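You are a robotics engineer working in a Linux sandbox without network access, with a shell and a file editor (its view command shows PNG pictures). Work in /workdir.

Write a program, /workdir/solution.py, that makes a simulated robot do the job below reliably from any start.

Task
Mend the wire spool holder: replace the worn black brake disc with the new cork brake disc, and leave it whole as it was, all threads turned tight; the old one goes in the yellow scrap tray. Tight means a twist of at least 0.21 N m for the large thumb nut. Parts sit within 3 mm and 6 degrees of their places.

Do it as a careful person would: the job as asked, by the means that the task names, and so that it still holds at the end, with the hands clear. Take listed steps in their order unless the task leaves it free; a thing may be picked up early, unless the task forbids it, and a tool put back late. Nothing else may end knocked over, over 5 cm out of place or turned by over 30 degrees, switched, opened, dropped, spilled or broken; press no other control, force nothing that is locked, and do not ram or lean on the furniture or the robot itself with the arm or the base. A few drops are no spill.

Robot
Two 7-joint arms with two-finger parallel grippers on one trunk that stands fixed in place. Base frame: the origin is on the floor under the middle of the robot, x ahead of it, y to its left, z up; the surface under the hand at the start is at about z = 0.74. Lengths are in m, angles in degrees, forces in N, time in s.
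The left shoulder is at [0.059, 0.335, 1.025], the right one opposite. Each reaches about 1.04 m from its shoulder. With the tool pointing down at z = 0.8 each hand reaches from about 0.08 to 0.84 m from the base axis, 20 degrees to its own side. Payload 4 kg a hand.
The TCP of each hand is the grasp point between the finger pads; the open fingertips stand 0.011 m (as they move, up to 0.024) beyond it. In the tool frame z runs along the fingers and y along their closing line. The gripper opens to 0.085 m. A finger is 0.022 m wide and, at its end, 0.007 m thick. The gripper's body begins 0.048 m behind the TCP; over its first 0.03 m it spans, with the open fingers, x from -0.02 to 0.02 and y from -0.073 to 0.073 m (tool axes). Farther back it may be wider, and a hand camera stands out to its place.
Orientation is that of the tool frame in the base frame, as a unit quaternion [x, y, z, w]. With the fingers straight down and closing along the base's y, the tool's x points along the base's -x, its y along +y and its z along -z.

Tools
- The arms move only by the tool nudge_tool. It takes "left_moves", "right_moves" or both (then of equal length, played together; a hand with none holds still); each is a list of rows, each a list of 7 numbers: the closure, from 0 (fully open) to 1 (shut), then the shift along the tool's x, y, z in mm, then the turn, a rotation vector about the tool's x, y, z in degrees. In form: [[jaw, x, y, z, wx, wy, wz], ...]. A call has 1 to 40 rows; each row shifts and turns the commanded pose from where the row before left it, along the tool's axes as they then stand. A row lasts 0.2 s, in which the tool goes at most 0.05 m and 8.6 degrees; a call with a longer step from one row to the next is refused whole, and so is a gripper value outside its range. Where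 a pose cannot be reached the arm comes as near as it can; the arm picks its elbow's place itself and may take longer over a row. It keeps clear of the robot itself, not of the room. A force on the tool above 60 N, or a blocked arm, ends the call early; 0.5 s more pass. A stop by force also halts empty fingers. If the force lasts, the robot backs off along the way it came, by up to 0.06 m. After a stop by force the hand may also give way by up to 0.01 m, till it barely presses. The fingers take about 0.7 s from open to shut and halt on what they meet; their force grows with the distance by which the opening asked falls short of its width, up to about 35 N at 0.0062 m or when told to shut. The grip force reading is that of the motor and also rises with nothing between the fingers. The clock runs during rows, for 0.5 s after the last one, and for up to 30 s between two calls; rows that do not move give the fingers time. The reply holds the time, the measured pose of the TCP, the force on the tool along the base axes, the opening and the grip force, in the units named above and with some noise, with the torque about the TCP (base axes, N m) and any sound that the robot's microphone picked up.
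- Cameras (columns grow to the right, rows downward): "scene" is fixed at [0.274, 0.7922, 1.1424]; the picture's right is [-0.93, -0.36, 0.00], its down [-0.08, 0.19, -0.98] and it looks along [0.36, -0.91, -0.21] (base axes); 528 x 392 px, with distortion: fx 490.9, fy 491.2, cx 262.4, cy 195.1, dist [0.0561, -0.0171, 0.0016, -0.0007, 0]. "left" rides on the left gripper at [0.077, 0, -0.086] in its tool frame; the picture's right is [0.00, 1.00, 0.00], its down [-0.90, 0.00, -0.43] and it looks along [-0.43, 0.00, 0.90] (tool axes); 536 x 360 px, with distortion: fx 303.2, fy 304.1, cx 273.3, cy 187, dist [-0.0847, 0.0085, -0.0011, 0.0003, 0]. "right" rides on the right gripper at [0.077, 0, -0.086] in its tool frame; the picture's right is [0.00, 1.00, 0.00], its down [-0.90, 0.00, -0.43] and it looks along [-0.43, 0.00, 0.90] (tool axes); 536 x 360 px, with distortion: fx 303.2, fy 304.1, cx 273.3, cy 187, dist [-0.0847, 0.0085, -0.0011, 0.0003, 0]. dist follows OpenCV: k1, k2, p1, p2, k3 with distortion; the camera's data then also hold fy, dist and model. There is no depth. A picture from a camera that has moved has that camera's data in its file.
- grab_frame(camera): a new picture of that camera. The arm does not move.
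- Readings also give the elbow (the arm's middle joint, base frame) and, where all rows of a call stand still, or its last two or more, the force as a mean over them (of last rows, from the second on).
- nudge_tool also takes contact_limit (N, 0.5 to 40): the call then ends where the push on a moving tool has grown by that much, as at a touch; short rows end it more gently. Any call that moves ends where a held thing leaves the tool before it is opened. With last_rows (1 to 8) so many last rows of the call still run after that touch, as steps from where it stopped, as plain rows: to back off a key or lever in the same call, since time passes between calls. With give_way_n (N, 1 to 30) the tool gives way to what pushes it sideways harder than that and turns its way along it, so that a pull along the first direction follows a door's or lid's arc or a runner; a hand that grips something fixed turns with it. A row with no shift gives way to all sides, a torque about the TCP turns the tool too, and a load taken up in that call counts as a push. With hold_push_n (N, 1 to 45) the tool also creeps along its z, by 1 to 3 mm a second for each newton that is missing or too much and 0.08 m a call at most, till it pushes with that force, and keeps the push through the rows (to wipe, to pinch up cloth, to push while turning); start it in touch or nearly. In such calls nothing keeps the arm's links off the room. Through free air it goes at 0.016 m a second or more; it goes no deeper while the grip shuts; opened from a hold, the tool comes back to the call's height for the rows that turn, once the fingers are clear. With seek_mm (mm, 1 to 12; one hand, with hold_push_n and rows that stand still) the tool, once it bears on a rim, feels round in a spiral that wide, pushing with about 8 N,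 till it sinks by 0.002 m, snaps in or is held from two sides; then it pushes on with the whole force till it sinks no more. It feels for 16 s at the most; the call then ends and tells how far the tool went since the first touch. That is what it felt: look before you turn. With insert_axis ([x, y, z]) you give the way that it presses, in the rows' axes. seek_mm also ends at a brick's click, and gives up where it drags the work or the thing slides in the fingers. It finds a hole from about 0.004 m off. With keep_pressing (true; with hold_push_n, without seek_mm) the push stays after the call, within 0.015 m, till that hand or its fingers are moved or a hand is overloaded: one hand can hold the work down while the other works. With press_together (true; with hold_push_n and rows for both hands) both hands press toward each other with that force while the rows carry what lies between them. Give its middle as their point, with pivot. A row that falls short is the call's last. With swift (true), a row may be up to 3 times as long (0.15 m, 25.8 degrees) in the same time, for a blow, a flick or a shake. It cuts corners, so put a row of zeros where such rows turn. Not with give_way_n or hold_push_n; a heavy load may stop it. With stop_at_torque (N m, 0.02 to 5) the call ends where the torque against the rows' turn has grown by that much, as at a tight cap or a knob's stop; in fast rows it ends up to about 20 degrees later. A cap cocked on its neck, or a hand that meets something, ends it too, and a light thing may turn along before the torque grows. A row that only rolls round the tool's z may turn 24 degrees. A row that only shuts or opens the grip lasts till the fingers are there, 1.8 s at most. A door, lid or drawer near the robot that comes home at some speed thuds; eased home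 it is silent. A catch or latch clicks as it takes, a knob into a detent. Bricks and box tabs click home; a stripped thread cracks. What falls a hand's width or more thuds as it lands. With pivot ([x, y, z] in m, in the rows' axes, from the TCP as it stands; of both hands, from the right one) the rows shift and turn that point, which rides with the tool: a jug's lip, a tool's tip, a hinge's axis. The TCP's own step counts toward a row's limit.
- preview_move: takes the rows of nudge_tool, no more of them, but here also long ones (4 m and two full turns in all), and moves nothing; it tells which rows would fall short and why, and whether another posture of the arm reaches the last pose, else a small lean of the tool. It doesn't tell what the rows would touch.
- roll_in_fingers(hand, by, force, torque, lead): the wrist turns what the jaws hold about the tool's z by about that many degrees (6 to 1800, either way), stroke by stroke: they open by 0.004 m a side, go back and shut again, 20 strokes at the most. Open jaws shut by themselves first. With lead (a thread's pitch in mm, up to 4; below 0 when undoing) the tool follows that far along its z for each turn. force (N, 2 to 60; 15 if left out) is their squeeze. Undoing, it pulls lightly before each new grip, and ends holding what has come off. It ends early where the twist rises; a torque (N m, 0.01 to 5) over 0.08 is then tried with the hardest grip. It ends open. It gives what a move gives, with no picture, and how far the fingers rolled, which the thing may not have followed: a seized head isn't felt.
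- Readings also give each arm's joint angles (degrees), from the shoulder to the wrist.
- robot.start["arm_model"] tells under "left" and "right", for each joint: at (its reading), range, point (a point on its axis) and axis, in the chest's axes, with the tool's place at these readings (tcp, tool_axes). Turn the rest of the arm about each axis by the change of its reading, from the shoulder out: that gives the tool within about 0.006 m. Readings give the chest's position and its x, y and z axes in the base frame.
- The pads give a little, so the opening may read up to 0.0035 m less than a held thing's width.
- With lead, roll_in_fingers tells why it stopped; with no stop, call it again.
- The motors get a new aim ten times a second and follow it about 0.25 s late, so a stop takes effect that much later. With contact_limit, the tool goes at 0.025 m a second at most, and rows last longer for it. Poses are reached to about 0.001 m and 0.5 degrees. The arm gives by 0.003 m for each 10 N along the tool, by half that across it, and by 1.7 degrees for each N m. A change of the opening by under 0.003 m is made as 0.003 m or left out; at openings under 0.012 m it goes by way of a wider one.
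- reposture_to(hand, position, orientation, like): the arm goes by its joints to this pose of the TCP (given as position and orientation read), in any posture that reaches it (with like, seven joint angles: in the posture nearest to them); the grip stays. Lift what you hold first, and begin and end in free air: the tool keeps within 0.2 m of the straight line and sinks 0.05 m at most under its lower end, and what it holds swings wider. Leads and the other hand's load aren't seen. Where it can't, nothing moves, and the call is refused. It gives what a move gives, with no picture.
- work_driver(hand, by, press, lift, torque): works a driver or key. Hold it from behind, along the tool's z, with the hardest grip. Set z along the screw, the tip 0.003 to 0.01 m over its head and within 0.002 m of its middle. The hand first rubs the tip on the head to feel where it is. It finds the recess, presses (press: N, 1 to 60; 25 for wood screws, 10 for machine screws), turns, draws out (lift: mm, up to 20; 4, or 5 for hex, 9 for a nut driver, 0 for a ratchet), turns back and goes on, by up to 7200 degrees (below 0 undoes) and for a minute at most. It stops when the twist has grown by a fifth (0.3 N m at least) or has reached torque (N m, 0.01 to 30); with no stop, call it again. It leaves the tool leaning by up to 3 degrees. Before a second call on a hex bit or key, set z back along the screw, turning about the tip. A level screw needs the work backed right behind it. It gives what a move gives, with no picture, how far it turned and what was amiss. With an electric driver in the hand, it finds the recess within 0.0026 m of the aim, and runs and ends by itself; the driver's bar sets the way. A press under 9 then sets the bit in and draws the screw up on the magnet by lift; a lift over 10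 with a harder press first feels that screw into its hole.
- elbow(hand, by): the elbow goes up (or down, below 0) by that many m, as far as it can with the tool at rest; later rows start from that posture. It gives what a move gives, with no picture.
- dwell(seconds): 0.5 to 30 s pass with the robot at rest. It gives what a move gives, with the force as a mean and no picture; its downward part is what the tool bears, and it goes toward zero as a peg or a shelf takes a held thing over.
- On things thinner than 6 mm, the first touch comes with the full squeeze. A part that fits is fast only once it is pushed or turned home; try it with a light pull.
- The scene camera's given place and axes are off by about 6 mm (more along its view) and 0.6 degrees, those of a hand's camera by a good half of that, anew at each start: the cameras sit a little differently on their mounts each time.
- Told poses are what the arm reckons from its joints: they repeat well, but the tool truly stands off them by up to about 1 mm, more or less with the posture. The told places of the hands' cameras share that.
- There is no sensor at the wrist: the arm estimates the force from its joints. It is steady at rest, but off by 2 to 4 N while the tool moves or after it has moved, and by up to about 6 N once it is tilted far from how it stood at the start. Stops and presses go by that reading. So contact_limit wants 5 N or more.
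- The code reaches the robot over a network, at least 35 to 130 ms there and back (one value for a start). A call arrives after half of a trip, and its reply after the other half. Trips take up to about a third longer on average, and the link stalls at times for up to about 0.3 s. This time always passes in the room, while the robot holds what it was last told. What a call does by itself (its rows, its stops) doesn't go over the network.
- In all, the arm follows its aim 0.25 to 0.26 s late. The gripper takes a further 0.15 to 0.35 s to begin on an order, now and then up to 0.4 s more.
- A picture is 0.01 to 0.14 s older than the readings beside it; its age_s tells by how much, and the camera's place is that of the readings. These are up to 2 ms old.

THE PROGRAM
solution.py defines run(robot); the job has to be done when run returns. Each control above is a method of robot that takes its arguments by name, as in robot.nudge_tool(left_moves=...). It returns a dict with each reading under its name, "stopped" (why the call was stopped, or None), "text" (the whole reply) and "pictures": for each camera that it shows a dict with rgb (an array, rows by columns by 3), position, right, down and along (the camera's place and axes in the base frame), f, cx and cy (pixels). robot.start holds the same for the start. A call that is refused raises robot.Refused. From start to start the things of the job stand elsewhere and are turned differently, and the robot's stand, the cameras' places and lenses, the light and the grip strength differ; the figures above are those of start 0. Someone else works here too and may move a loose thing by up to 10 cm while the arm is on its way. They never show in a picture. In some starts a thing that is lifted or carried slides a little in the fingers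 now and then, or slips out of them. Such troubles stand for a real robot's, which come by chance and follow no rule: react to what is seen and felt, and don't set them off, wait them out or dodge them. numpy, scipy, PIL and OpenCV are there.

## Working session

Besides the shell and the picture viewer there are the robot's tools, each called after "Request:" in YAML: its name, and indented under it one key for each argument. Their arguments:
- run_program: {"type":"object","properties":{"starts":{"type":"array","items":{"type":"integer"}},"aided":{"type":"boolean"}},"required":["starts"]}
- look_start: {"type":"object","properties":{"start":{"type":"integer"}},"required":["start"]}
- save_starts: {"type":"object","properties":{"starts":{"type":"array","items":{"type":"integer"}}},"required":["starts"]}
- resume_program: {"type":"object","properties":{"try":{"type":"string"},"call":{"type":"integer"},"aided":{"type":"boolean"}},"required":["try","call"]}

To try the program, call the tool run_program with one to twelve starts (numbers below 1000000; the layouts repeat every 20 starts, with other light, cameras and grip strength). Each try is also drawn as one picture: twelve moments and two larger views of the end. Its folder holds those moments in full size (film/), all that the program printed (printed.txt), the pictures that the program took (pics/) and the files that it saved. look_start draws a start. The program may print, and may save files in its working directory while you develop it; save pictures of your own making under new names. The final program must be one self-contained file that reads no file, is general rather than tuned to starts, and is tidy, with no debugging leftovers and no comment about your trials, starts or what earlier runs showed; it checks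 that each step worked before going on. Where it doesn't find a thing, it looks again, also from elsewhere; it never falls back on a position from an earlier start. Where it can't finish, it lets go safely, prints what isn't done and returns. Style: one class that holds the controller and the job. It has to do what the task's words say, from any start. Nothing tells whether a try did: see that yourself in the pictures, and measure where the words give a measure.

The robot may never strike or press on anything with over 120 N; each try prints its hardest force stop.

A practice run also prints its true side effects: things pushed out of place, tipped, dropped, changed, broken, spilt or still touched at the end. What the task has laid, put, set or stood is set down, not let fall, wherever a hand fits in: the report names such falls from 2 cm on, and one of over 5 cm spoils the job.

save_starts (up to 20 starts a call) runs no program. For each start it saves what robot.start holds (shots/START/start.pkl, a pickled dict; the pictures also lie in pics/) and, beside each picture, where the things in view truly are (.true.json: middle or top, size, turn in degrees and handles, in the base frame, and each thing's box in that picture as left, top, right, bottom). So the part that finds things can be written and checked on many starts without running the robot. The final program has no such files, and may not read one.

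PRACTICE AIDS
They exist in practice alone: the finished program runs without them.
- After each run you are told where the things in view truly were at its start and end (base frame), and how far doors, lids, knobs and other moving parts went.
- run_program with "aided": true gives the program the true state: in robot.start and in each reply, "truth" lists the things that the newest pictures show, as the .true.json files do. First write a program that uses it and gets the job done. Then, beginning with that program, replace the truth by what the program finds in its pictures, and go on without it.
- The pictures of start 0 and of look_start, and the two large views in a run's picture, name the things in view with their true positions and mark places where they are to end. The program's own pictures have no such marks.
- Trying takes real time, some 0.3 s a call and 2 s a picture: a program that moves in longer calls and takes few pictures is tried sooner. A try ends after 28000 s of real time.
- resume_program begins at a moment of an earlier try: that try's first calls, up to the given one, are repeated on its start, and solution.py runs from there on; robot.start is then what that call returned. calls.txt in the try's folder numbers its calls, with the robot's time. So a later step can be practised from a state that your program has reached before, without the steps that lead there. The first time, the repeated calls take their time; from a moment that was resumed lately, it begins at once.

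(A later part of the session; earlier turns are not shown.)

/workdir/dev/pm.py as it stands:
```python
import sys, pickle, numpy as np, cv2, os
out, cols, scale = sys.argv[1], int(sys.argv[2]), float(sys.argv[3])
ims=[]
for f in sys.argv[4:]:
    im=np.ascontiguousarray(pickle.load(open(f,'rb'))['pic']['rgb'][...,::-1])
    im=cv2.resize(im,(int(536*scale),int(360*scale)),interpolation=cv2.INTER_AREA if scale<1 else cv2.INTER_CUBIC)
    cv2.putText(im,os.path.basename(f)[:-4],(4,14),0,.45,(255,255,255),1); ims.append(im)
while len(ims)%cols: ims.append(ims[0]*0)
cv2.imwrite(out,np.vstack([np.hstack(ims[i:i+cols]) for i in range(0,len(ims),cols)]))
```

```bash
cd /workdir; for s in 41 42 45 47; do echo "== $s"; uniq -c runs/025_start$s/printed.txt | cut -c1-200 | head -48; done 2>&1 | grep -v "spool truly \[0.384\|spool is not in sight"
```

```text
== 41
      1 DROP ('nut', False) from spindle 0.030 call 79
      1 Setback: the nut slipped out of the fingers.
      1     nut truly [0.602, 0.253, 0.759] tilt 180 found <at=[0.6016 0.2532 0.759 ] axis=[0. 0. 1.] support=1> False
      1 DROP ('spool', False) from spindle 0.067 call 163
      1 Setback: the spool slipped out of the fingers.
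      1     spool truly [0.538, 0.217, 0.779] tilt 90 found <at=[0.5369 0.2171 0.779 ] axis=[-0.4243 -0.9055  0.0012] support=0.871> False
      1 DROP ('plate', False) from spindle 0.124 call 211
      1 Setback: the plate slipped out of the fingers.
      1     plate truly [0.469, 0.235, 0.756] tilt 180 found <at=[0.4683 0.2355 0.7565] axis=[0. 0. 1.] support=1> False
      1 DROP ('worn disc', False) from spindle 0.013 call 248
      1 Setback: the worn disc slipped out of the fingers.
      1     worn disc truly [0.505, 0.041, 0.776] tilt 180 found <at=[0.5046 0.0415 0.776 ] axis=[0. 0. 1.] support=0.8632> False
      1 DROP ('plate', True) from spindle 0.034 call 348
      1 Setback: the plate slipped out of the fingers.
      1     plate truly [0.478, 0.137, 0.776] tilt 180 found <at=[0.4766 0.1373 0.7765] axis=[0. 0. 1.] support=1> False
      1 Setback: something is in the hand's way.
      1 DROP ('spool', True) from spindle 0.012 call 484
      1 Setback: the spool slipped out of the fingers.
      1     spool truly [0.49, 0.333, 0.779] tilt 90 found <at=[0.4896 0.3268 0.781 ] axis=[ 0.074  -0.9973 -0.0018] support=0.4526> False
      1 DROP ('spring', True) from spindle 0.133 call 626
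      1 Setback: the spring slipped out of the fingers.
      1     spring truly [0.627, 0.164, 0.761] tilt 90 found <at=[0.5224 0.0133 0.7815] axis=[-0.4328 -0.9015 -0.0015] support=0.7802> False
      1 Setback: the spring is no longer where it was.
      1     spring truly [0.627, 0.164, 0.761] tilt 90 found <at=[0.5225 0.0132 0.7815] axis=[-0.4296 -0.903  -0.0006] support=0.8132> False
      1 Setback: the spring is no longer where it was.
      1     spring truly [0.627, 0.164, 0.761] tilt 90 found <at=[0.5224 0.0133 0.7815] axis=[-0.4345 -0.9007 -0.0011] support=0.7802> False
      1 Setback: the spring is no longer where it was.
      1     spring truly [0.627, 0.164, 0.761] tilt 90 found <at=[0.5223 0.0133 0.7815] axis=[-0.4379 -0.899  -0.0013] support=0.7692> False
      1 Setback: the spring is no longer where it was.
      1     spring truly [0.627, 0.164, 0.761] tilt 90 found <at=[0.5223 0.0134 0.7815] axis=[-0.4424 -0.8968  0.0001] support=0.7692> False
      1 Setback: the hand does not fit round the spring.
      4 Setback: the spring does not go onto the spindle.
      1 Setback: the spring has slid in the fingers.
      1 Setback: the spring does not sit on the spindle.
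      1     spring truly [0.601, 0.04, 0.761] tilt 90 found <at=[0.5223 0.0135 0.7815] axis=[-0.4403 -0.8978 -0.001 ] support=0.7609> False
      1 Setback: the spring does not go onto the spindle.
      3 Setback: the spring has slid in the fingers.
      1 Setback: the spring is no longer where it was.
      1     spring truly [0.393, -0.167, 0.761] tilt 90 found <at=[ 0.3913 -0.1656  0.763 ] axis=[0. 0. 1.] support=0.6796> False
      5 Setback: the spring does not go onto the spindle.
     12 Setback: the arm did not get where it was sent.
      1 Not done: the spring is not back on the spindle; the nut is not back on the spindle; the nut has not been tightened.
      1 clock 3386.1 looks 365 calls 1986
== 42
      1 DROP ('nut', False) from spindle 0.032 call 73
      1 Setback: the nut slipped out of the fingers.
      1     nut truly [0.607, 0.294, 0.759] tilt 180 found <at=[0.6055 0.2952 0.759 ] axis=[0. 0. 1.] support=0.9872> False
      1 DROP ('spring', False) from spindle 0.011 call 121
      1 Setback: the spring slipped out of the fingers.
      1     spring truly [0.488, 0.366, 0.761] tilt 90 found <at=[ 0.5714 -0.0002  0.7815] axis=[-0.4388 -0.8986 -0.0016] support=0.7609> False
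      1 DROP ('spool', False) from spindle 0.034 call 176
      1 Setback: the spool slipped out of the fingers.
      1     spool truly [0.688, 0.023, 0.778] tilt 180 found <at=[0.687  0.0244 0.778 ] axis=[0. 0. 1.] support=0.9474> False
      1 DROP ('cork disc', True) from spindle 0.082 call 267
      1 Setback: the cork disc slipped out of the fingers.
      1     cork disc truly [0.508, 0.163, 0.769] tilt 34 found <at=[0.5076 0.1647 0.7645] axis=[-0.4742  0.2179  0.853 ] support=0.8468> False
     37 Setback: the hand does not fit round the cork disc.
      1 Not done: the plate is not back on the spindle; the spool is not back on the spindle; the collar is not back on the spindle; the spring is not back on the spindle; the nut is not back on the s
      1 clock 1274.6 looks 119 calls 797
== 45
      1 DROP ('collar', False) from spindle 0.031 call 136
      1 Setback: the collar slipped out of the fingers.
      1     collar truly [0.489, 0.142, 0.779] tilt 180 found <at=[0.4895 0.1435 0.779 ] axis=[ 0.  0. -1.] support=0.9765> False
      1 DROP ('spool', False) from spindle 0.009 call 173
      1 Setback: the spool slipped out of the fingers.
      1     spool truly [0.488, 0.383, 0.779] tilt 90 found <at=[0.4886 0.3843 0.7792] axis=[ 0.052  -0.9986 -0.0021] support=0.8861> False
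      1 DROP ('plate', False) from spindle 0.118 call 240
      1 Setback: the plate slipped out of the fingers.
      1     plate truly [0.424, 0.203, 0.756] tilt 0 found <at=[0.4244 0.2042 0.7565] axis=[0. 0. 1.] support=1> False
      1 DROP ('worn disc', False) from spindle 0.036 call 274
      1 Setback: the worn disc slipped out of the fingers.
      1     worn disc truly [0.461, 0.066, 0.785] tilt 22 found <at=[0.4612 0.0672 0.7839] axis=[-0.0369 -0.3392  0.94  ] support=0.8727> False
      1 DROP ('cork disc', True) from spindle 0.106 call 377
      1 Setback: the cork disc slipped out of the fingers.
      1     cork disc truly [0.469, 0.212, 0.761] tilt 12 found <at=[0.47   0.2142 0.756 ] axis=[0. 0. 1.] support=0.9773> False
     36 Setback: the hand does not fit round the cork disc.
      1 Not done: the plate is not back on the spindle; the spool is not back on the spindle; the collar is not back on the spindle; the spring is not back on the spindle; the nut is not back on the s
      1 clock 1292.9 looks 135 calls 855
== 47
      1 DROP ('nut', False) from spindle 0.110 call 79
      1 Setback: the nut slipped out of the fingers.
      1     nut truly [0.578, 0.2, 0.759] tilt 0 found <at=[0.577  0.2018 0.759 ] axis=[0. 0. 1.] support=1> False
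      1 DROP ('spring', False) from spindle 0.004 call 113
      1 Setback: the spring slipped out of the fingers.
      1     spring truly [0.61, 0.392, 0.761] tilt 90 found <at=[0.747  0.1905 0.7813] axis=[-0.9792 -0.2026  0.0045] support=0.8539> False
      1 DROP ('spool', False) from spindle 0.096 call 172
      1 Setback: the spool slipped out of the fingers.
```

```bash
cd /workdir; for s in 41 42 45 47; do echo "== $s"; grep -n "find_part nut.*tilt 180\|find_part spring.*tilt 90\|find_part collar.*tilt 180" -B8 runs/025_start$s/log.txt | grep "LOOK\|find_part \(nut\|spring\|collar\)" | cut -c1-170 | head -24; done
```

```text
== 41
152-  189.9 #101     LOOK 12 h -40 t 35
153-  189.9 #101     < find_part nut None  cpu 0.0
156-  195.0 #104     LOOK 13 h -150 t 10
158:  195.0 #104     < find_part nut <at=[0.6016 0.253  0.759 ] axis=[ 0.  0. -1.] support=0.8819> ERR [-0.4  0.   0. ] tilt 180 cpu 0.2
163-  198.7 #107     LOOK 14 h -90 t 35
165:  198.7 #107     < find_part nut <at=[0.6016 0.2532 0.759 ] axis=[0. 0. 1.] support=1> ERR [-0.4  0.2  0. ] tilt 180 cpu 0.2
274-  289.8 #174    LOOK 25 h -180 t 0
281-  289.8 #174    < find_part collar <at=[0.4156 0.2181 0.759 ] axis=[0. 0. 1.] support=0.845> ERR [-0.4  0.1  0. ] tilt 0 cpu 0.1
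282:  289.8 #174    < find_part nut <at=[0.5998 0.2528 0.759 ] axis=[0. 0. 1.] support=0.9302> ERR [-2.2 -0.2  0. ] tilt 180 cpu 0.1
373-  383.2 #222    < find_part spring <at=[0.6285 0.0505 0.763 ] axis=[0. 0. 1.] support=0.7216> ERR [-2.5  1.5  0. ] tilt 0 cpu 0.1
375:  383.2 #222    < find_part nut <at=[0.5995 0.2524 0.759 ] axis=[0. 0. 1.] support=0.907> ERR [-2.5 -0.6  0. ] tilt 180 cpu 0.1
452-  436.3 #259    < find_part spring <at=[0.629 0.05  0.763] axis=[0. 0. 1.] support=0.732> ERR [-2.  1.  0.] tilt 0 cpu 0.1
454:  436.3 #259    < find_part nut <at=[0.5996 0.2526 0.759 ] axis=[0. 0. 1.] support=0.8605> ERR [-2.4 -0.4  0. ] tilt 180 cpu 0.1
615-  573.1 #359    < find_part spring <at=[0.6289 0.0502 0.763 ] axis=[0. 0. 1.] support=0.7216> ERR [-2.1  1.2  0. ] tilt 0 cpu 0.0
617:  573.1 #359    < find_part nut <at=[0.5997 0.2526 0.759 ] axis=[0. 0. 1.] support=0.8837> ERR [-2.3 -0.4  0. ] tilt 180 cpu 0.1
680-  615.9 #388    < find_part collar <at=[0.4159 0.2181 0.759 ] axis=[0. 0. 1.] support=0.8615> ERR [-0.1  0.1  0. ] tilt 0 cpu 0.1
682:  615.9 #388    < find_part nut <at=[0.6001 0.2527 0.759 ] axis=[0. 0. 1.] support=0.907> ERR [-1.9 -0.3  0. ] tilt 180 cpu 0.1
849-  754.4 #495    < find_part collar <at=[0.4158 0.2181 0.759 ] axis=[0. 0. 1.] support=0.8605> ERR [-0.2  0.1  0. ] tilt 0 cpu 0.1
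850:  754.4 #495    < find_part nut <at=[0.5998 0.2526 0.759 ] axis=[0. 0. 1.] support=0.9186> ERR [-2.2 -0.4  0. ] tilt 180 cpu 0.1
1064-  966.2 #637    LOOK 112 h -180 t 0
1072:  966.2 #637    < find_part nut <at=[0.5999 0.2525 0.759 ] axis=[0. 0. 1.] support=0.9419> ERR [-2.1 -0.5  0. ] tilt 180 cpu 0.1
1089-  979.3 #645     LOOK 114 h -90 t 35
1091:  979.3 #645     < find_part spring <at=[0.5218 0.0132 0.7856] axis=[0.3018 0.0622 0.9513] support=0.6632> ERR [-105.2 -150.8   24.6] tilt 90 cpu 1.3
1096-  983.9 #648     LOOK 115 h -90 t 35
== 42
150-  190.6 #98      LOOK 13 h -150 t 10
151-  190.6 #98      < find_part nut None  cpu 0.0
155-  199.9 #102     LOOK 14 h 20 t 35
157:  199.9 #102     < find_part nut <at=[0.6052 0.2941 0.759 ] axis=[ 0.  0. -1.] support=0.7874> ERR [-1.8  0.1  0. ] tilt 180 cpu 0.2
163-  208.4 #106     LOOK 15 h -90 t 35
165:  208.4 #106     < find_part nut <at=[0.6055 0.2952 0.759 ] axis=[0. 0. 1.] support=0.9872> ERR [-1.5  1.2  0. ] tilt 180 cpu 0.2
209-  239.9 #132    LOOK 18 h -180 t 0
217:  239.9 #132    < find_part nut <at=[0.604  0.2941 0.759 ] axis=[0. 0. 1.] support=0.8554> ERR [-3.   0.1  0. ] tilt 180 cpu 0.1
234-  251.3 #140     LOOK 20 h -90 t 35
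237:  251.3 #140     < find_part spring <at=[0.5696 0.0006 0.7855] axis=[0.1224 0.2315 0.9651] support=0.6087> ERR [  81.6 -365.4   24.5] tilt 90 cpu 1.4
242-  255.0 #143     LOOK 21 h -90 t 35
244:  255.0 #143     < find_part spring <at=[ 0.5714 -0.0002  0.7815] axis=[-0.4388 -0.8986 -0.0016] support=0.7609> ERR [  83.4 -366.2   20.5] tilt 90 cpu 1.2
318-  319.9 #187    LOOK 28 h -180 t 0
325:  319.9 #187    < find_part spring <at=[0.4834 0.3651 0.763 ] axis=[0. 0. 1.] support=0.6263> ERR [-4.6 -0.9  2. ] tilt 90 cpu 0.2
327-  319.9 #187    < find_part collar <at=[0.6533 0.193  0.759 ] axis=[0. 0. 1.] support=0.7559> ERR [-0.7  1.   0. ] tilt 0 cpu 0.1
328:  319.9 #187    < find_part nut <at=[0.6039 0.2941 0.759 ] axis=[0. 0. 1.] support=0.8353> ERR [-3.1  0.1  0. ] tilt 180 cpu 0.1
472-  451.1 #278    LOOK 44 h -180 t 0
479:  451.1 #278    < find_part nut <at=[0.6038 0.2939 0.759 ] axis=[0. 0. 1.] support=0.8235> ERR [-3.2 -0.1  0. ] tilt 180 cpu 0.1
480:  451.1 #278    < find_part spring <at=[0.4832 0.3659 0.763 ] axis=[0. 0. 1.] support=0.6364> ERR [-4.8 -0.1  2. ] tilt 90 cpu 0.1
535:  478.4 #297    < find_part nut <at=[0.6038 0.2937 0.759 ] axis=[0. 0. 1.] support=0.8434> ERR [-3.2 -0.3  0. ] tilt 180 cpu 0.1
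537:  478.4 #297    < find_part spring <at=[0.4851 0.3639 0.763 ] axis=[0. 0. 1.] support=0.5408> ERR [-2.9 -2.1  2. ] tilt 90 cpu 0.1
573:  496.8 #310    < find_part nut <at=[0.6037 0.294  0.759 ] axis=[0. 0. 1.] support=0.7765> ERR [-3.3  0.   0. ] tilt 180 cpu 0.1
575:  496.8 #310    < find_part spring <at=[0.4832 0.3655 0.763 ] axis=[0. 0. 1.] support=0.5657> ERR [-4.8 -0.5  2. ] tilt 90 cpu 0.1
614:  524.0 #325    < find_part nut <at=[0.6038 0.294  0.759 ] axis=[0. 0. 1.] support=0.7831> ERR [-3.2 -0.   0. ] tilt 180 cpu 0.1
== 45
230-  256.1 #155     LOOK 19 h -90 t 35
232:  256.1 #155     < find_part collar <at=[0.4894 0.1434 0.779 ] axis=[ 0.  0. -1.] support=0.8953> ERR [0.4 1.4 0. ] tilt 180 cpu 0.2
237-  258.1 #158     LOOK 20 h -90 t 35
239:  258.1 #158     < find_part collar <at=[0.4895 0.1435 0.779 ] axis=[ 0.  0. -1.] support=0.9765> ERR [0.5 1.5 0. ] tilt 180 cpu 0.2
== 47
225-  247.2 #132     LOOK 17 h -90 t 35
228:  247.2 #132     < find_part spring <at=[0.7598 0.1937 0.7814] axis=[-0.5395 -0.842   0.0003] support=0.7093> ERR [ 149.8 -198.3   20.4] tilt 90 cpu 1.4
233-  251.8 #135     LOOK 18 h -40 t 35
235:  251.8 #135     < find_part spring <at=[0.747  0.1905 0.7813] axis=[-0.9792 -0.2026  0.0045] support=0.8539> ERR [ 137.  -201.5   20.3] tilt 90 cpu 1.2
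321-  320.5 #183    < find_part collar <at=[0.5819 0.3608 0.759 ] axis=[0. 0. 1.] support=0.7381> ERR [-1.1 -0.2  0. ] tilt 0 cpu 0.1
322:  320.5 #183    < find_part spring <at=[0.7349 0.187  0.783 ] axis=[0. 0. 1.] support=0.5056> ERR [ 124.9 -205.    22. ] tilt 90 cpu 0.1
398-  399.8 #232    < find_part collar <at=[0.5819 0.3611 0.759 ] axis=[0. 0. 1.] support=0.7381> ERR [-1.1  0.1  0. ] tilt 0 cpu 0.1
399:  399.8 #232    < find_part spring <at=[0.7331 0.1872 0.783 ] axis=[0. 0. 1.] support=0.5495> ERR [ 123.1 -204.8   22. ] tilt 90 cpu 0.1
475-  481.4 #281    < find_part collar <at=[0.5817 0.361  0.759 ] axis=[0. 0. 1.] support=0.7222> ERR [-1.3  0.   0. ] tilt 0 cpu 0.1
476:  481.4 #281    < find_part spring <at=[0.7322 0.1868 0.783 ] axis=[0. 0. 1.] support=0.5604> ERR [ 122.2 -205.2   22. ] tilt 90 cpu 0.1
552-  562.6 #330    < find_part collar <at=[0.5818 0.3611 0.759 ] axis=[0. 0. 1.] support=0.746> ERR [-1.2  0.1  0. ] tilt 0 cpu 0.1
553:  562.6 #330    < find_part spring <at=[0.7349 0.1872 0.783 ] axis=[0. 0. 1.] support=0.5495> ERR [ 124.9 -204.8   22. ] tilt 90 cpu 0.1
629-  641.9 #379    < find_part collar <at=[0.5822 0.3613 0.759 ] axis=[0. 0. 1.] support=0.746> ERR [-0.8  0.3  0. ] tilt 0 cpu 0.1
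630:  641.9 #379    < find_part spring <at=[0.7339 0.1869 0.783 ] axis=[0. 0. 1.] support=0.5055> ERR [ 123.9 -205.1   22. ] tilt 90 cpu 0.1
706-  723.1 #428    < find_part collar <at=[0.5819 0.3612 0.759 ] axis=[0. 0. 1.] support=0.7381> ERR [-1.1  0.2  0. ] tilt 0 cpu 0.1
707:  723.1 #428    < find_part spring <at=[0.7352 0.1868 0.783 ] axis=[0. 0. 1.] support=0.4778> ERR [ 125.2 -205.2   22. ] tilt 90 cpu 0.0
783-  805.8 #477    < find_part collar <at=[0.582  0.3611 0.759 ] axis=[0. 0. 1.] support=0.754> ERR [-1.   0.1  0. ] tilt 0 cpu 0.1
784:  805.8 #477    < find_part spring <at=[0.7357 0.1865 0.783 ] axis=[0. 0. 1.] support=0.4944> ERR [ 125.7 -205.5   22. ] tilt 90 cpu 0.1
860-  887.3 #526    < find_part collar <at=[0.5819 0.3609 0.759 ] axis=[0. 0. 1.] support=0.7222> ERR [-1.1 -0.1  0. ] tilt 0 cpu 0.1
861:  887.3 #526    < find_part spring <at=[0.7329 0.1866 0.783 ] axis=[0. 0. 1.] support=0.5165> ERR [ 122.9 -205.4   22. ] tilt 90 cpu 0.1
937-  965.5 #575    < find_part collar <at=[0.5818 0.3608 0.759 ] axis=[0. 0. 1.] support=0.7143> ERR [-1.2 -0.2  0. ] tilt 0 cpu 0.1
938:  965.5 #575    < find_part spring <at=[0.7328 0.187  0.783 ] axis=[0. 0. 1.] support=0.5385> ERR [ 122.8 -205.    22. ] tilt 90 cpu 0.1
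1014- 1048.1 #624    < find_part collar <at=[0.582  0.3609 0.759 ] axis=[0. 0. 1.] support=0.7619> ERR [-1.  -0.1  0. ] tilt 0 cpu 0.1
1015: 1048.1 #624    < find_part spring <at=[0.7337 0.1868 0.783 ] axis=[0. 0. 1.] support=0.5055> ERR [ 123.7 -205.2   22. ] tilt 90 cpu 0.0
```

```bash
cd /workdir; R=runs/025_start; python dev/pm.py v/m.png 3 0.9 ${R}41/p013_* ${R}41/p014_* ${R}42/p015_* ${R}42/p021_* ${R}47/p018_* ${R}41/p115_* ${R}42/p047_* ${R}45/p020_* ${R}45/p066_*; grep -n "cork disc <" ${R}42/log.txt ${R}45/log.txt -B3 | grep "LOOK\|cork" | sed -n '1,200p' | grep -B1 "tilt [1-9]" | head -12 | cut -c1-200
```

```text
runs/025_start42/log.txt:502:  462.9 #286      < fit_any_way_up cork disc <at=[0.5074 0.1646 0.7646] axis=[-0.4747  0.2297  0.8496] support=0.8929>  cpu 1.5
runs/025_start42/log.txt:503:  462.9 #286     < find_part cork disc <at=[0.5074 0.1646 0.7646] axis=[-0.4747  0.2297  0.8496] support=0.8929> ERR [-0.6  1.6 -4.4] tilt 34 cpu 1.5
--
runs/025_start42/log.txt:509:  466.3 #289      < fit_any_way_up cork disc <at=[0.5076 0.1647 0.7645] axis=[-0.4742  0.2179  0.853 ] support=0.8468>  cpu 1.6
runs/025_start42/log.txt:510:  466.3 #289     < find_part cork disc <at=[0.5076 0.1647 0.7645] axis=[-0.4742  0.2179  0.853 ] support=0.8468> ERR [-0.4  1.7 -4.5] tilt 34 cpu 1.6
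runs/025_start42/log.txt:534:  478.4 #297    < find_part cork disc <at=[0.5088 0.1634 0.7645] axis=[-0.4743  0.2177  0.853 ] support=0.8496> ERR [ 0.8  0.4 -4.5] tilt 34 cpu 0.1
runs/025_start42/log.txt:572:  496.8 #310    < find_part cork disc <at=[0.5086 0.1637 0.7645] axis=[-0.471   0.2248  0.853 ] support=0.8661> ERR [ 0.6  0.7 -4.5] tilt 34 cpu 0.1
runs/025_start42/log.txt:613:  524.0 #325    < find_part cork disc <at=[0.5087 0.1637 0.7645] axis=[-0.4672  0.2327  0.853 ] support=0.8938> ERR [ 0.7  0.7 -4.5] tilt 34 cpu 0.1
runs/025_start42/log.txt:651:  541.6 #338    < find_part cork disc <at=[0.5089 0.1636 0.7645] axis=[-0.4647  0.2375  0.853 ] support=0.8584> ERR [ 0.9  0.6 -4.5] tilt 34 cpu 0.1
runs/025_start42/log.txt:692:  564.3 #353    < find_part cork disc <at=[0.5089 0.1635 0.7645] axis=[-0.4678  0.2313  0.853 ] support=0.8673> ERR [ 0.9  0.5 -4.5] tilt 34 cpu 0.1
runs/025_start42/log.txt:730:  584.2 #366    < find_part cork disc <at=[0.5088 0.1636 0.7645] axis=[-0.4669  0.2331  0.853 ] support=0.8673> ERR [ 0.8  0.6 -4.5] tilt 34 cpu 0.1
runs/025_start42/log.txt:771:  611.1 #381    < find_part cork disc <at=[0.5089 0.1637 0.7645] axis=[-0.466  0.235  0.853] support=0.885> ERR [ 0.9  0.7 -4.5] tilt 34 cpu 0.1
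```

View /workdir/v/m.png

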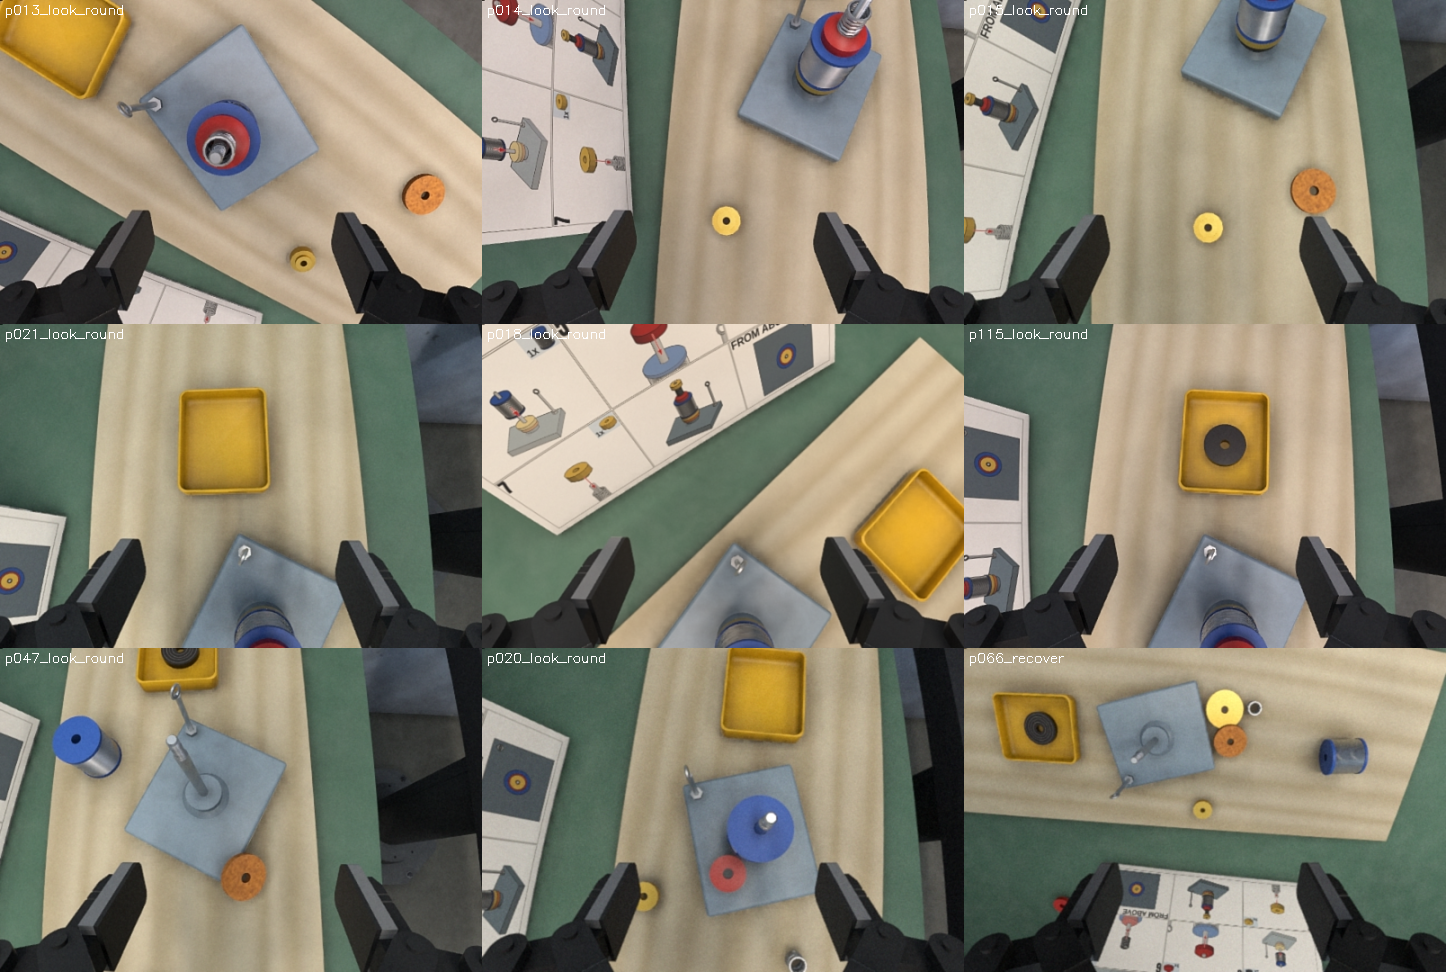

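```bash
cd /workdir; L=runs/025_start41/log.txt; grep -n "60 N\|blocked\|above" $L | head -8 | cut -c1-330; n=$(grep -n "60 N\|blocked\|above" $L | head -1 | cut -d: -f1); sed -n "$((n-14)),$((n+3))p" $L | cut -c1-200; echo; grep -n -A28 "> rearrange spool" $L | head -60 | cut -c1-190; grep -n -B12 "! .*hand's way" $L | head -16 | cut -c1-200
```

```text
770:  689.0 #443     > rearrange spool
771-  689.0 #443      > take spool -114.7 65
772-  689.0 #443       > travel [0.5576 0.217  0.8668] -114.7 65
773-  690.7 #444        . nudge_tool 3 [0.5007, 0.0988, 0.8666] F [3.7, -2.6, 0.6] w 0.066 J [-19, 48, -24, 108, -58, 46, 141] 
774-  692.1 #445        . nudge_tool 4 [0.5582, 0.2169, 0.8668] F [0.8, -3.1, -0.5] w 0.066 J [-25, 70, -29, 62, -26, 90, 129] 
775-  693.4 #446        . elbow 0 [0.5578, 0.2165, 0.8669] F [2.6, -3.2, -0.9] w 0.066 J [-20, 67, -15, 62, -36, 94, 136] 
776-  694.4 #448       LOOK 76 h -115 t 65
777-  694.4 #448       < find_part spool <at=[0.554  0.2097 0.779 ] axis=[-0.4189 -0.908   0.0012] support=0.7412> ERR [-1.   0.7  0. ] tilt 90 cpu 0.2
778-  695.7 #450       LOOK 77 h -115 t 65
779-  695.7 #450       < find_part spool <at=[0.5541 0.2097 0.779 ] axis=[-0.419  -0.908   0.0012] support=0.7412> ERR [-0.9  0.7  0. ] tilt 90 cpu 0.2
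780-  696.7 #451       . nudge_tool 1 [0.5571, 0.2176, 0.8669] F [2.0, -4.1, -1.2] w 0.066 J [-20, 67, -15, 62, -36, 94, 136] 
781-  700.7 #452       . nudge_tool 17 contact_limit=7.0 [0.5579, 0.2172, 0.7825] F [4.8, -0.3, -0.9] w 0.066 J [-19, 76, -14, 59, -35, 90, 140] 
782-  701.7 #453       . nudge_tool 2 [0.5581, 0.2173, 0.7828] F [4.8, -0.3, -1.0] w 0.066 J [-19, 76, -14, 59, -35, 90, 140] 
783-  702.7 #454       . nudge_tool 2 [0.558, 0.2173, 0.7827] F [4.8, -0.3, -1.0] w 0.066 J [-19, 76, -14, 59, -35, 90, 140] 
784-  703.6 #455       . nudge_tool 2 [0.5567, 0.2176, 0.7837] F [5.1, -2.4, -1.2] w 0.066 J [-19, 76, -14, 60, -35, 90, 140] 
785-  704.6 #456       . nudge_tool 2 [0.5582, 0.2171, 0.7823] F [5.0, -1.9, -0.7] w 0.066 J [-19, 76, -14, 59, -35, 90, 140] 
786-  705.6 #458       LOOK 78 h -115 t 65
787-  705.6 #458       < find_part spool <at=[0.5542 0.2099 0.779 ] axis=[-0.4182 -0.9084  0.0012] support=0.7354> ERR [-0.8  0.9  0. ] tilt 90 cpu 0.2
788-  707.8 #459       . nudge_tool 1 [0.5583, 0.2172, 0.7824] F [5.0, -1.9, -0.4] w 0.0539 J [-19, 76, -14, 59, -35, 90, 140] 
789-  707.8 #459      < take True  cpu 0.6
790-  707.8 #459      > park -25.07
791-  707.8 #459       < free_spot (<at=[0.51  0.266 0.778] axis=[0. 0. 1.]>,-90)  cpu 0.1
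792-  707.8 #459       > set_down [0.51  0.266 0.778] 0.752 -90 -25.07
793-  707.8 #459        > travel [0.5107 0.2626 0.8365] -90 -25.07
794-  708.8 #460         . nudge_tool 1 [0.5571, 0.2171, 0.8166] F [3.0, -1.8, -6.1] w 0.0539 J [-20, 72, -15, 61, -35, 91, 138] 
795-  712.1 #461         . nudge_tool 13 [0.5106, 0.262, 0.8175] F [0.7, -2.7, -5.4] w 0.0539 J [45, 46, 34, 97, 0, 50, 72] 
796-  713.5 #462         . elbow 0 [0.5105, 0.2627, 0.8168] F [-0.2, -1.2, -3.9] w 0.0539 J [36, 44, 19, 97, 13, 51, 60] 
797-  714.2 #463         . nudge_tool 1 [0.5106, 0.2617, 0.8358] F [0.5, -2.7, -4.6] w 0.0539 J [36, 42, 19, 96, 14, 54, 61] 
798-  715.3 #465        LOOK 79 h -90 t -25
--
907:  815.5 #527     > rearrange spool
908-  815.5 #527      > take spool -85.76 65
909-  815.5 #527       > travel [0.489  0.3352 0.8688] -85.76 65
910-  816.8 #528        . nudge_tool 3 [0.4893, 0.328, 0.8691] F [0.3, -2.0, 1.4] w 0.0664 J [52, 28, 51, 139, 27, -10, -58] 
911-  825.8 #529        . nudge_tool 15 [0.4883, 0.3367, 0.8695] F [4.7, -2.1, 0.3] w 0.0664 J [-62, 65, -46, 95, -20, 62, 126] 
912-  828.0 #530        . elbow 0 [0.4887, 0.3363, 0.8697] F [4.7, -2.2, 0.4] w 0.0664 J [-38, 54, -4, 96, -49, 80, 152] 
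913-  829.1 #532       LOOK 94 h -86 t 65
914-  829.1 #532       < find_part spool <at=[0.4892 0.3345 0.781 ] axis=[ 0.0738 -0.9973 -0.0018] support=0.7805> ERR [-0.8  1.5  2. ] tilt 90 cpu 0.1
915-  830.3 #534       LOOK 95 h -86 t 65
916-  830.3 #534       < find_part spool <at=[0.4892 0.3345 0.781 ] axis=[ 0.0724 -0.9974 -0.0018] support=0.7778> ERR [-0.8  1.5  2. ] tilt 90 cpu 0.1
917-  831.3 #535       . nudge_tool 1 [0.4895, 0.3445, 0.8695] F [4.6, -2.3, 0.2] w 0.0664 J [-38, 55, -4, 94, -49, 81, 152] 
918-  835.3 #536       . nudge_tool 17 contact_limit=7.0 [0.4882, 0.3423, 0.784] F [1.5, -2.6, 2.1] w 0.0664 J [-38, 65, -4, 92, -49, 76, 158] 
919-  836.2 #537       . nudge_tool 2 [0.4884, 0.3434, 0.7853] F [2.2, -2.3, 1.3] w 0.0664 J [-38, 65, -4, 92, -49, 76, 158] 
920-  837.2 #538       . nudge_tool 2 [0.4882, 0.3433, 0.7851] F [2.1, -2.3, 1.3] w 0.0664 J [-38, 65, -4, 92, -49, 76, 158] 
921-  838.2 #539       . nudge_tool 2 [0.4887, 0.3427, 0.7851] F [1.6, -2.1, 1.5] w 0.0664 J [-38, 65, -4, 92, -49, 76, 158] 
922-  839.2 #541       LOOK 96 h -86 t 65
923-  839.2 #541       < find_part spool <at=[0.4893 0.334  0.781 ] axis=[ 0.0733 -0.9973 -0.0018] support=0.5536> ERR [-0.7  1.   2. ] tilt 90 cpu 0.2
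924-  841.3 #542       . nudge_tool 1 [0.4884, 0.3427, 0.7846] F [2.2, -2.2, 0.7] w 0.0532 J [-38, 65, -4, 92, -49, 76, 158] 
925-  841.3 #542      < take True  cpu 0.5
926-  841.3 #542      > park -24.9
927-  841.3 #542       < free_spot (<at=[0.51  0.266 0.778] axis=[0. 0. 1.]>,-60)  cpu 0.1
928-  841.3 #542       > set_down [0.51  0.266 0.778] 0.752 -60 -24.9
929-  841.3 #542        > travel [0.5115 0.2628 0.8369] -60 -24.9
930-  842.4 #543         . nudge_tool 1 [0.4885, 0.3425, 0.8177] F [3.7, -1.4, -4.1] w 0.0532 J [-38, 60, -4, 94, -50, 78, 156] 
931-  845.5 #544         . nudge_tool 13 [0.5105, 0.2621, 0.818] F [1.7, -2.0, -4.1] w 0.0532 J [45, 55, 48, 86, -19, 69, 63] 
932-  847.5 #545         . elbow 0 [0.5113, 0.2623, 0.818] F [0.5, -3.6, -4.6] w 0.0532 J [28, 48, 16, 84, 6, 67, 42] 
933-  848.2 #546         . nudge_tool 1 [0.511, 0.2626, 0.8371] F [-0.2, -4.2, -5.5] w 0.0532 J [29, 46, 16, 84, 6, 69, 42] 
934-  849.3 #548        LOOK 97 h -60 t -25
935-  849.3 #548        < check_hold [-0.0018  0.0019  0.    ] ERR [0.  0.3 1.6] tilt 180 cpu 0.2
649-  586.8 #370      > take plate -60 -1
650-  586.8 #370       > travel [0.4767 0.1371 0.8324] -60 -1
651-  589.0 #371        . nudge_tool 4 [0.4764, 0.1385, 0.8321] F [2.5, -0.8, 0.9] w 0.0656 J [-2, 38, -6, 112, -52, 42, 131] 
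652-  591.0 #372        . nudge_tool 7 [0.4769, 0.1379, 0.8327] F [0.3, -1.3, -0.4] w 0.0656 J [50, 40, 38, 102, -30, 50, 62] 
653-  592.4 #373        . elbow 0 [0.4766, 0.1384, 0.832] F [1.7, -1.2, -0.1] w 0.0656 J [40, 36, 23, 101, -17, 46, 51] 
654-  593.5 #375       LOOK 62 h -60 t -1
655-  593.5 #375       < find_part plate <at=[0.4769 0.137  0.7765] axis=[0. 0. 1.] support=0.7556> ERR [-1.1 -0.   0.5] tilt 180 cpu 0.1
656-  594.6 #377       LOOK 63 h -60 t -1
657-  594.6 #377       < find_part plate <at=[0.4769 0.1369 0.7765] axis=[0. 0. 1.] support=0.7778> ERR [-1.1 -0.1  0.5] tilt 180 cpu 0.1
658-  595.5 #378       . nudge_tool 1 [0.4774, 0.1366, 0.8332] F [1.1, -0.8, -0.7] w 0.0656 J [40, 37, 23, 101, -17, 47, 50] 
659-  597.8 #379       . nudge_tool 8 contact_limit=7.0 [0.4778, 0.1368, 0.8016] F [1.0, -0.8, 4.2] w 0.0656 J [39, 40, 21, 102, -19, 42, 52] stopped in row 8 (left hand): the force on the tool change
660-  599.0 #380       . nudge_tool 2 contact_limit=7.0 [0.4779, 0.1363, 0.8014] F [2.1, -1.4, 2.6] w 0.0656 J [39, 40, 20, 103, -19, 42, 52] stopped in row 2 (left hand): the force on the tool change
661:  599.0 #380      ! take something is in the hand's way
662:  599.0 #380     ! rearrange something is in the hand's way
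663:  599.0 #380    ! pick something is in the hand's way
664:  599.0 #380   ! put_on something is in the hand's waysed: invalid option -- '1'
Usage: sed [OPTION]... {script-only-if-no-other-script} [input-file]...

  -n, --quiet, --silent
                 suppress automatic printing of pattern space
      --debug
                 annotate program execution
  -e script, --expression=script
                 add the script to the commands to be executed
  -f script-file, --file=script-file
                 add the contents of script-file to the commands to be executed
  --follow-symlinks
                 follow symlinks when processing in place
  -i[SUFFIX], --in-place[=SUFFIX]
                 edit files in place (makes backup if SUFFIX supplied)
  -l N, --line-length=N
                 specify the desired line-wrap length for the 'l' command
  --posix
                 disable all GNU extensions.
  -E, -r, --regexp-extended
                 use extended regular expressions in the script
                 (for portability use POSIX -E).
  -s, --separate
                 consider files as separate rather than as a single,
                 continuous long stream.
      --sandbox
                 operate in sandbox mode (disable e/r/w commands).
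  -u, --unbuffered
                 load minimal amounts of data from the input files and flush
                 the output buffers more often
  -z, --null-data
                 separate lines by NUL characters
      --help     display this help and exit
      --version  output version information and exit

If no -e, --expression, -f, or --file option is given, then the first
non-option argument is taken as the sed script to interpret.  All
remaining arguments are names of input files; if no input files are
specified, then the standard input is read.

GNU sed home page: <https://www.gnu.org/software/sed/>.
General help using GNU software: <https://www.gnu.org/gethelp/>.
```

```bash
cd /workdir; L=runs/025_start41/log.txt; grep "stopped" $L | grep -v "changed by as much\|sank and\|left the tool" | cut -c1-320 | head -14; n=$(grep -n "stopped" $L | grep -v "changed by as much\|sank and\|left the tool\|seek_mm" | head -1 | cut -d: -f1); sed -n "$((n-24)),$((n+3))p" $L | cut -c1-200
```

```text
 3104.2 #1821      . nudge_tool 4 [0.5005, 0.1006, 0.876] F [2.7, -0.7, 6.2] w 0.0524 J [-22, 46, -25, 116, -73, 42, 151] stopped in row 4 (left hand): the force on the tool passed its limit at 74 N (the readings are from after the stop); the commanded pose is n
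 3127.8 #1835      . nudge_tool 4 [0.4596, 0.1105, 0.8789] F [2.4, -2.6, 3.2] w 0.0273 J [-21, 45, -22, 115, -62, 50, 149] stopped in row 4 (left hand): the force on the tool passed its limit at 72 N (the readings are from after the stop); the commanded pose is n
 3178.4 #1865      . nudge_tool 4 [0.4656, 0.1079, 0.8789] F [3.7, -0.1, 3.7] w 0.0279 J [-11, 54, -18, 86, -36, 76, 138] stopped in row 4 (left hand): the force on the tool passed its limit at 72 N (the readings are from after the stop); the commanded pose is n
 3229.9 #1895      . nudge_tool 4 [0.4586, 0.1094, 0.8788] F [4.1, 0.8, 4.8] w 0.0312 J [-21, 45, -22, 115, -62, 50, 150] stopped in row 4 (left hand): the force on the tool passed its limit at 73 N (the readings are from after the stop); the commanded pose is n
 3280.5 #1925      . nudge_tool 4 [0.4664, 0.1082, 0.8761] F [1.9, 0.7, 4.4] w 0.0524 J [-11, 54, -19, 86, -36, 75, 137] stopped in row 4 (left hand): the force on the tool passed its limit at 72 N (the readings are from after the stop); the commanded pose is n
 3329.4 #1954      . nudge_tool 4 [0.4596, 0.1094, 0.8789] F [1.8, -0.5, 5.7] w 0.0268 J [-21, 45, -22, 114, -62, 50, 149] stopped in row 4 (left hand): the force on the tool passed its limit at 71 N (the readings are from after the stop); the commanded pose is n
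 3380.3 #1984      . nudge_tool 4 [0.4636, 0.11, 0.8793] F [2.7, 0.6, 5.4] w 0.0216 J [-12, 54, -19, 87, -35, 75, 137] stopped in row 4 (left hand): the force on the tool passed its limit at 73 N (the readings are from after the stop); the commanded pose is n
 3087.7 #1806     < check_hold [-0.002   0.0041  0.0102] ERR [-2.3  2.4  7.2] tilt 90 cpu 0.1
 3091.1 #1807     . nudge_tool 15 contact_limit=7.0 [0.5266, 0.3048, 0.7767] F [4.6, -1.2, 2.2] w 0.0185 J [-41, 57, -16, 116, -78, 43, 167] stopped in row 13 (left hand): the force on the tool change
 3092.2 #1809     LOOK 340 h -60 t 55
 3092.2 #1809     < check_hold [-0.0001 -0.      0.    ] ERR [-1.9  2.4  7.8] tilt 90 cpu 0.1
 3093.3 #1810     . nudge_tool 4 contact_limit=7.0 [0.5266, 0.3046, 0.7767] F [4.9, -1.0, 2.5] w 0.0185 J [-41, 57, -16, 116, -78, 43, 167] stopped in row 2 (left hand): the force on the tool changed 
 3094.3 #1812     LOOK 341 h -60 t 55
 3094.3 #1812     < check_hold [-0.0001  0.0001  0.    ] ERR [-2.   2.6  7.8] tilt 90 cpu 0.1
 3095.6 #1813     . nudge_tool 1 [0.5265, 0.3046, 0.7767] F [4.9, -1.2, 2.0] w 0.0304 J [-41, 57, -16, 116, -78, 43, 167] 
 3096.6 #1814     . nudge_tool 2 [0.5274, 0.3028, 0.8336] F [2.1, -3.3, 0.3] w 0.0304 J [-41, 48, -16, 117, -74, 46, 158] 
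 3097.7 #1816     LOOK 342 h -60 t 55
 3097.7 #1816     < find_part spring <at=[0.5314 0.2957 0.763 ] axis=[0. 0. 1.] support=0.5196> ERR [-1.6  2.7  2. ] tilt 90 cpu 0.1
 3097.7 #1816   > look_at_holder 55
 3097.7 #1816    < heading_for -80  cpu 0.0
 3097.7 #1816    > travel [0.5    0.1012 0.95  ] -80 55
 3099.6 #1817     . nudge_tool 6 [0.5008, 0.1008, 0.8332] F [5.1, -1.3, 0.9] w 0.0851 J [-20, 51, -25, 116, -77, 37, 156] 
 3101.1 #1818     . nudge_tool 4 [0.4998, 0.1013, 0.9499] F [3.2, -1.2, 1.3] w 0.0851 J [-20, 34, -24, 114, -66, 47, 133] 
 3102.1 #1820    LOOK 343 h -80 t 55
 3102.1 #1820    < fit_holder <at=[0.5016 0.0917 0.    ] yaw=-115.7 support=0.7363>  cpu 0.2
 3102.1 #1820    < spindle_tip [0.5013 0.0915 0.    ]  cpu 0.0
 3102.1 #1820   < look_at_holder view ERR [  -0.7    0.5 -831. ] tilt 0 cpu 0.3
 3102.1 #1820  > put_on spring
 3102.1 #1820   > pick spring
 3102.1 #1820    > take spring -60 55
 3102.1 #1820     > travel [0.5261 0.3049 0.8288] -60 55
 3104.2 #1821      . nudge_tool 4 [0.5005, 0.1006, 0.876] F [2.7, -0.7, 6.2] w 0.0524 J [-22, 46, -25, 116, -73, 42, 151] stopped in row 4 (left hand): the force on the tool passed its limit at 74 N (
 3104.2 #1821     ! travel the arm did not get where it was sent
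 3104.2 #1821    ! take the arm did not get where it was sent
 3104.2 #1821   ! pick the arm did not get where it was sent
```

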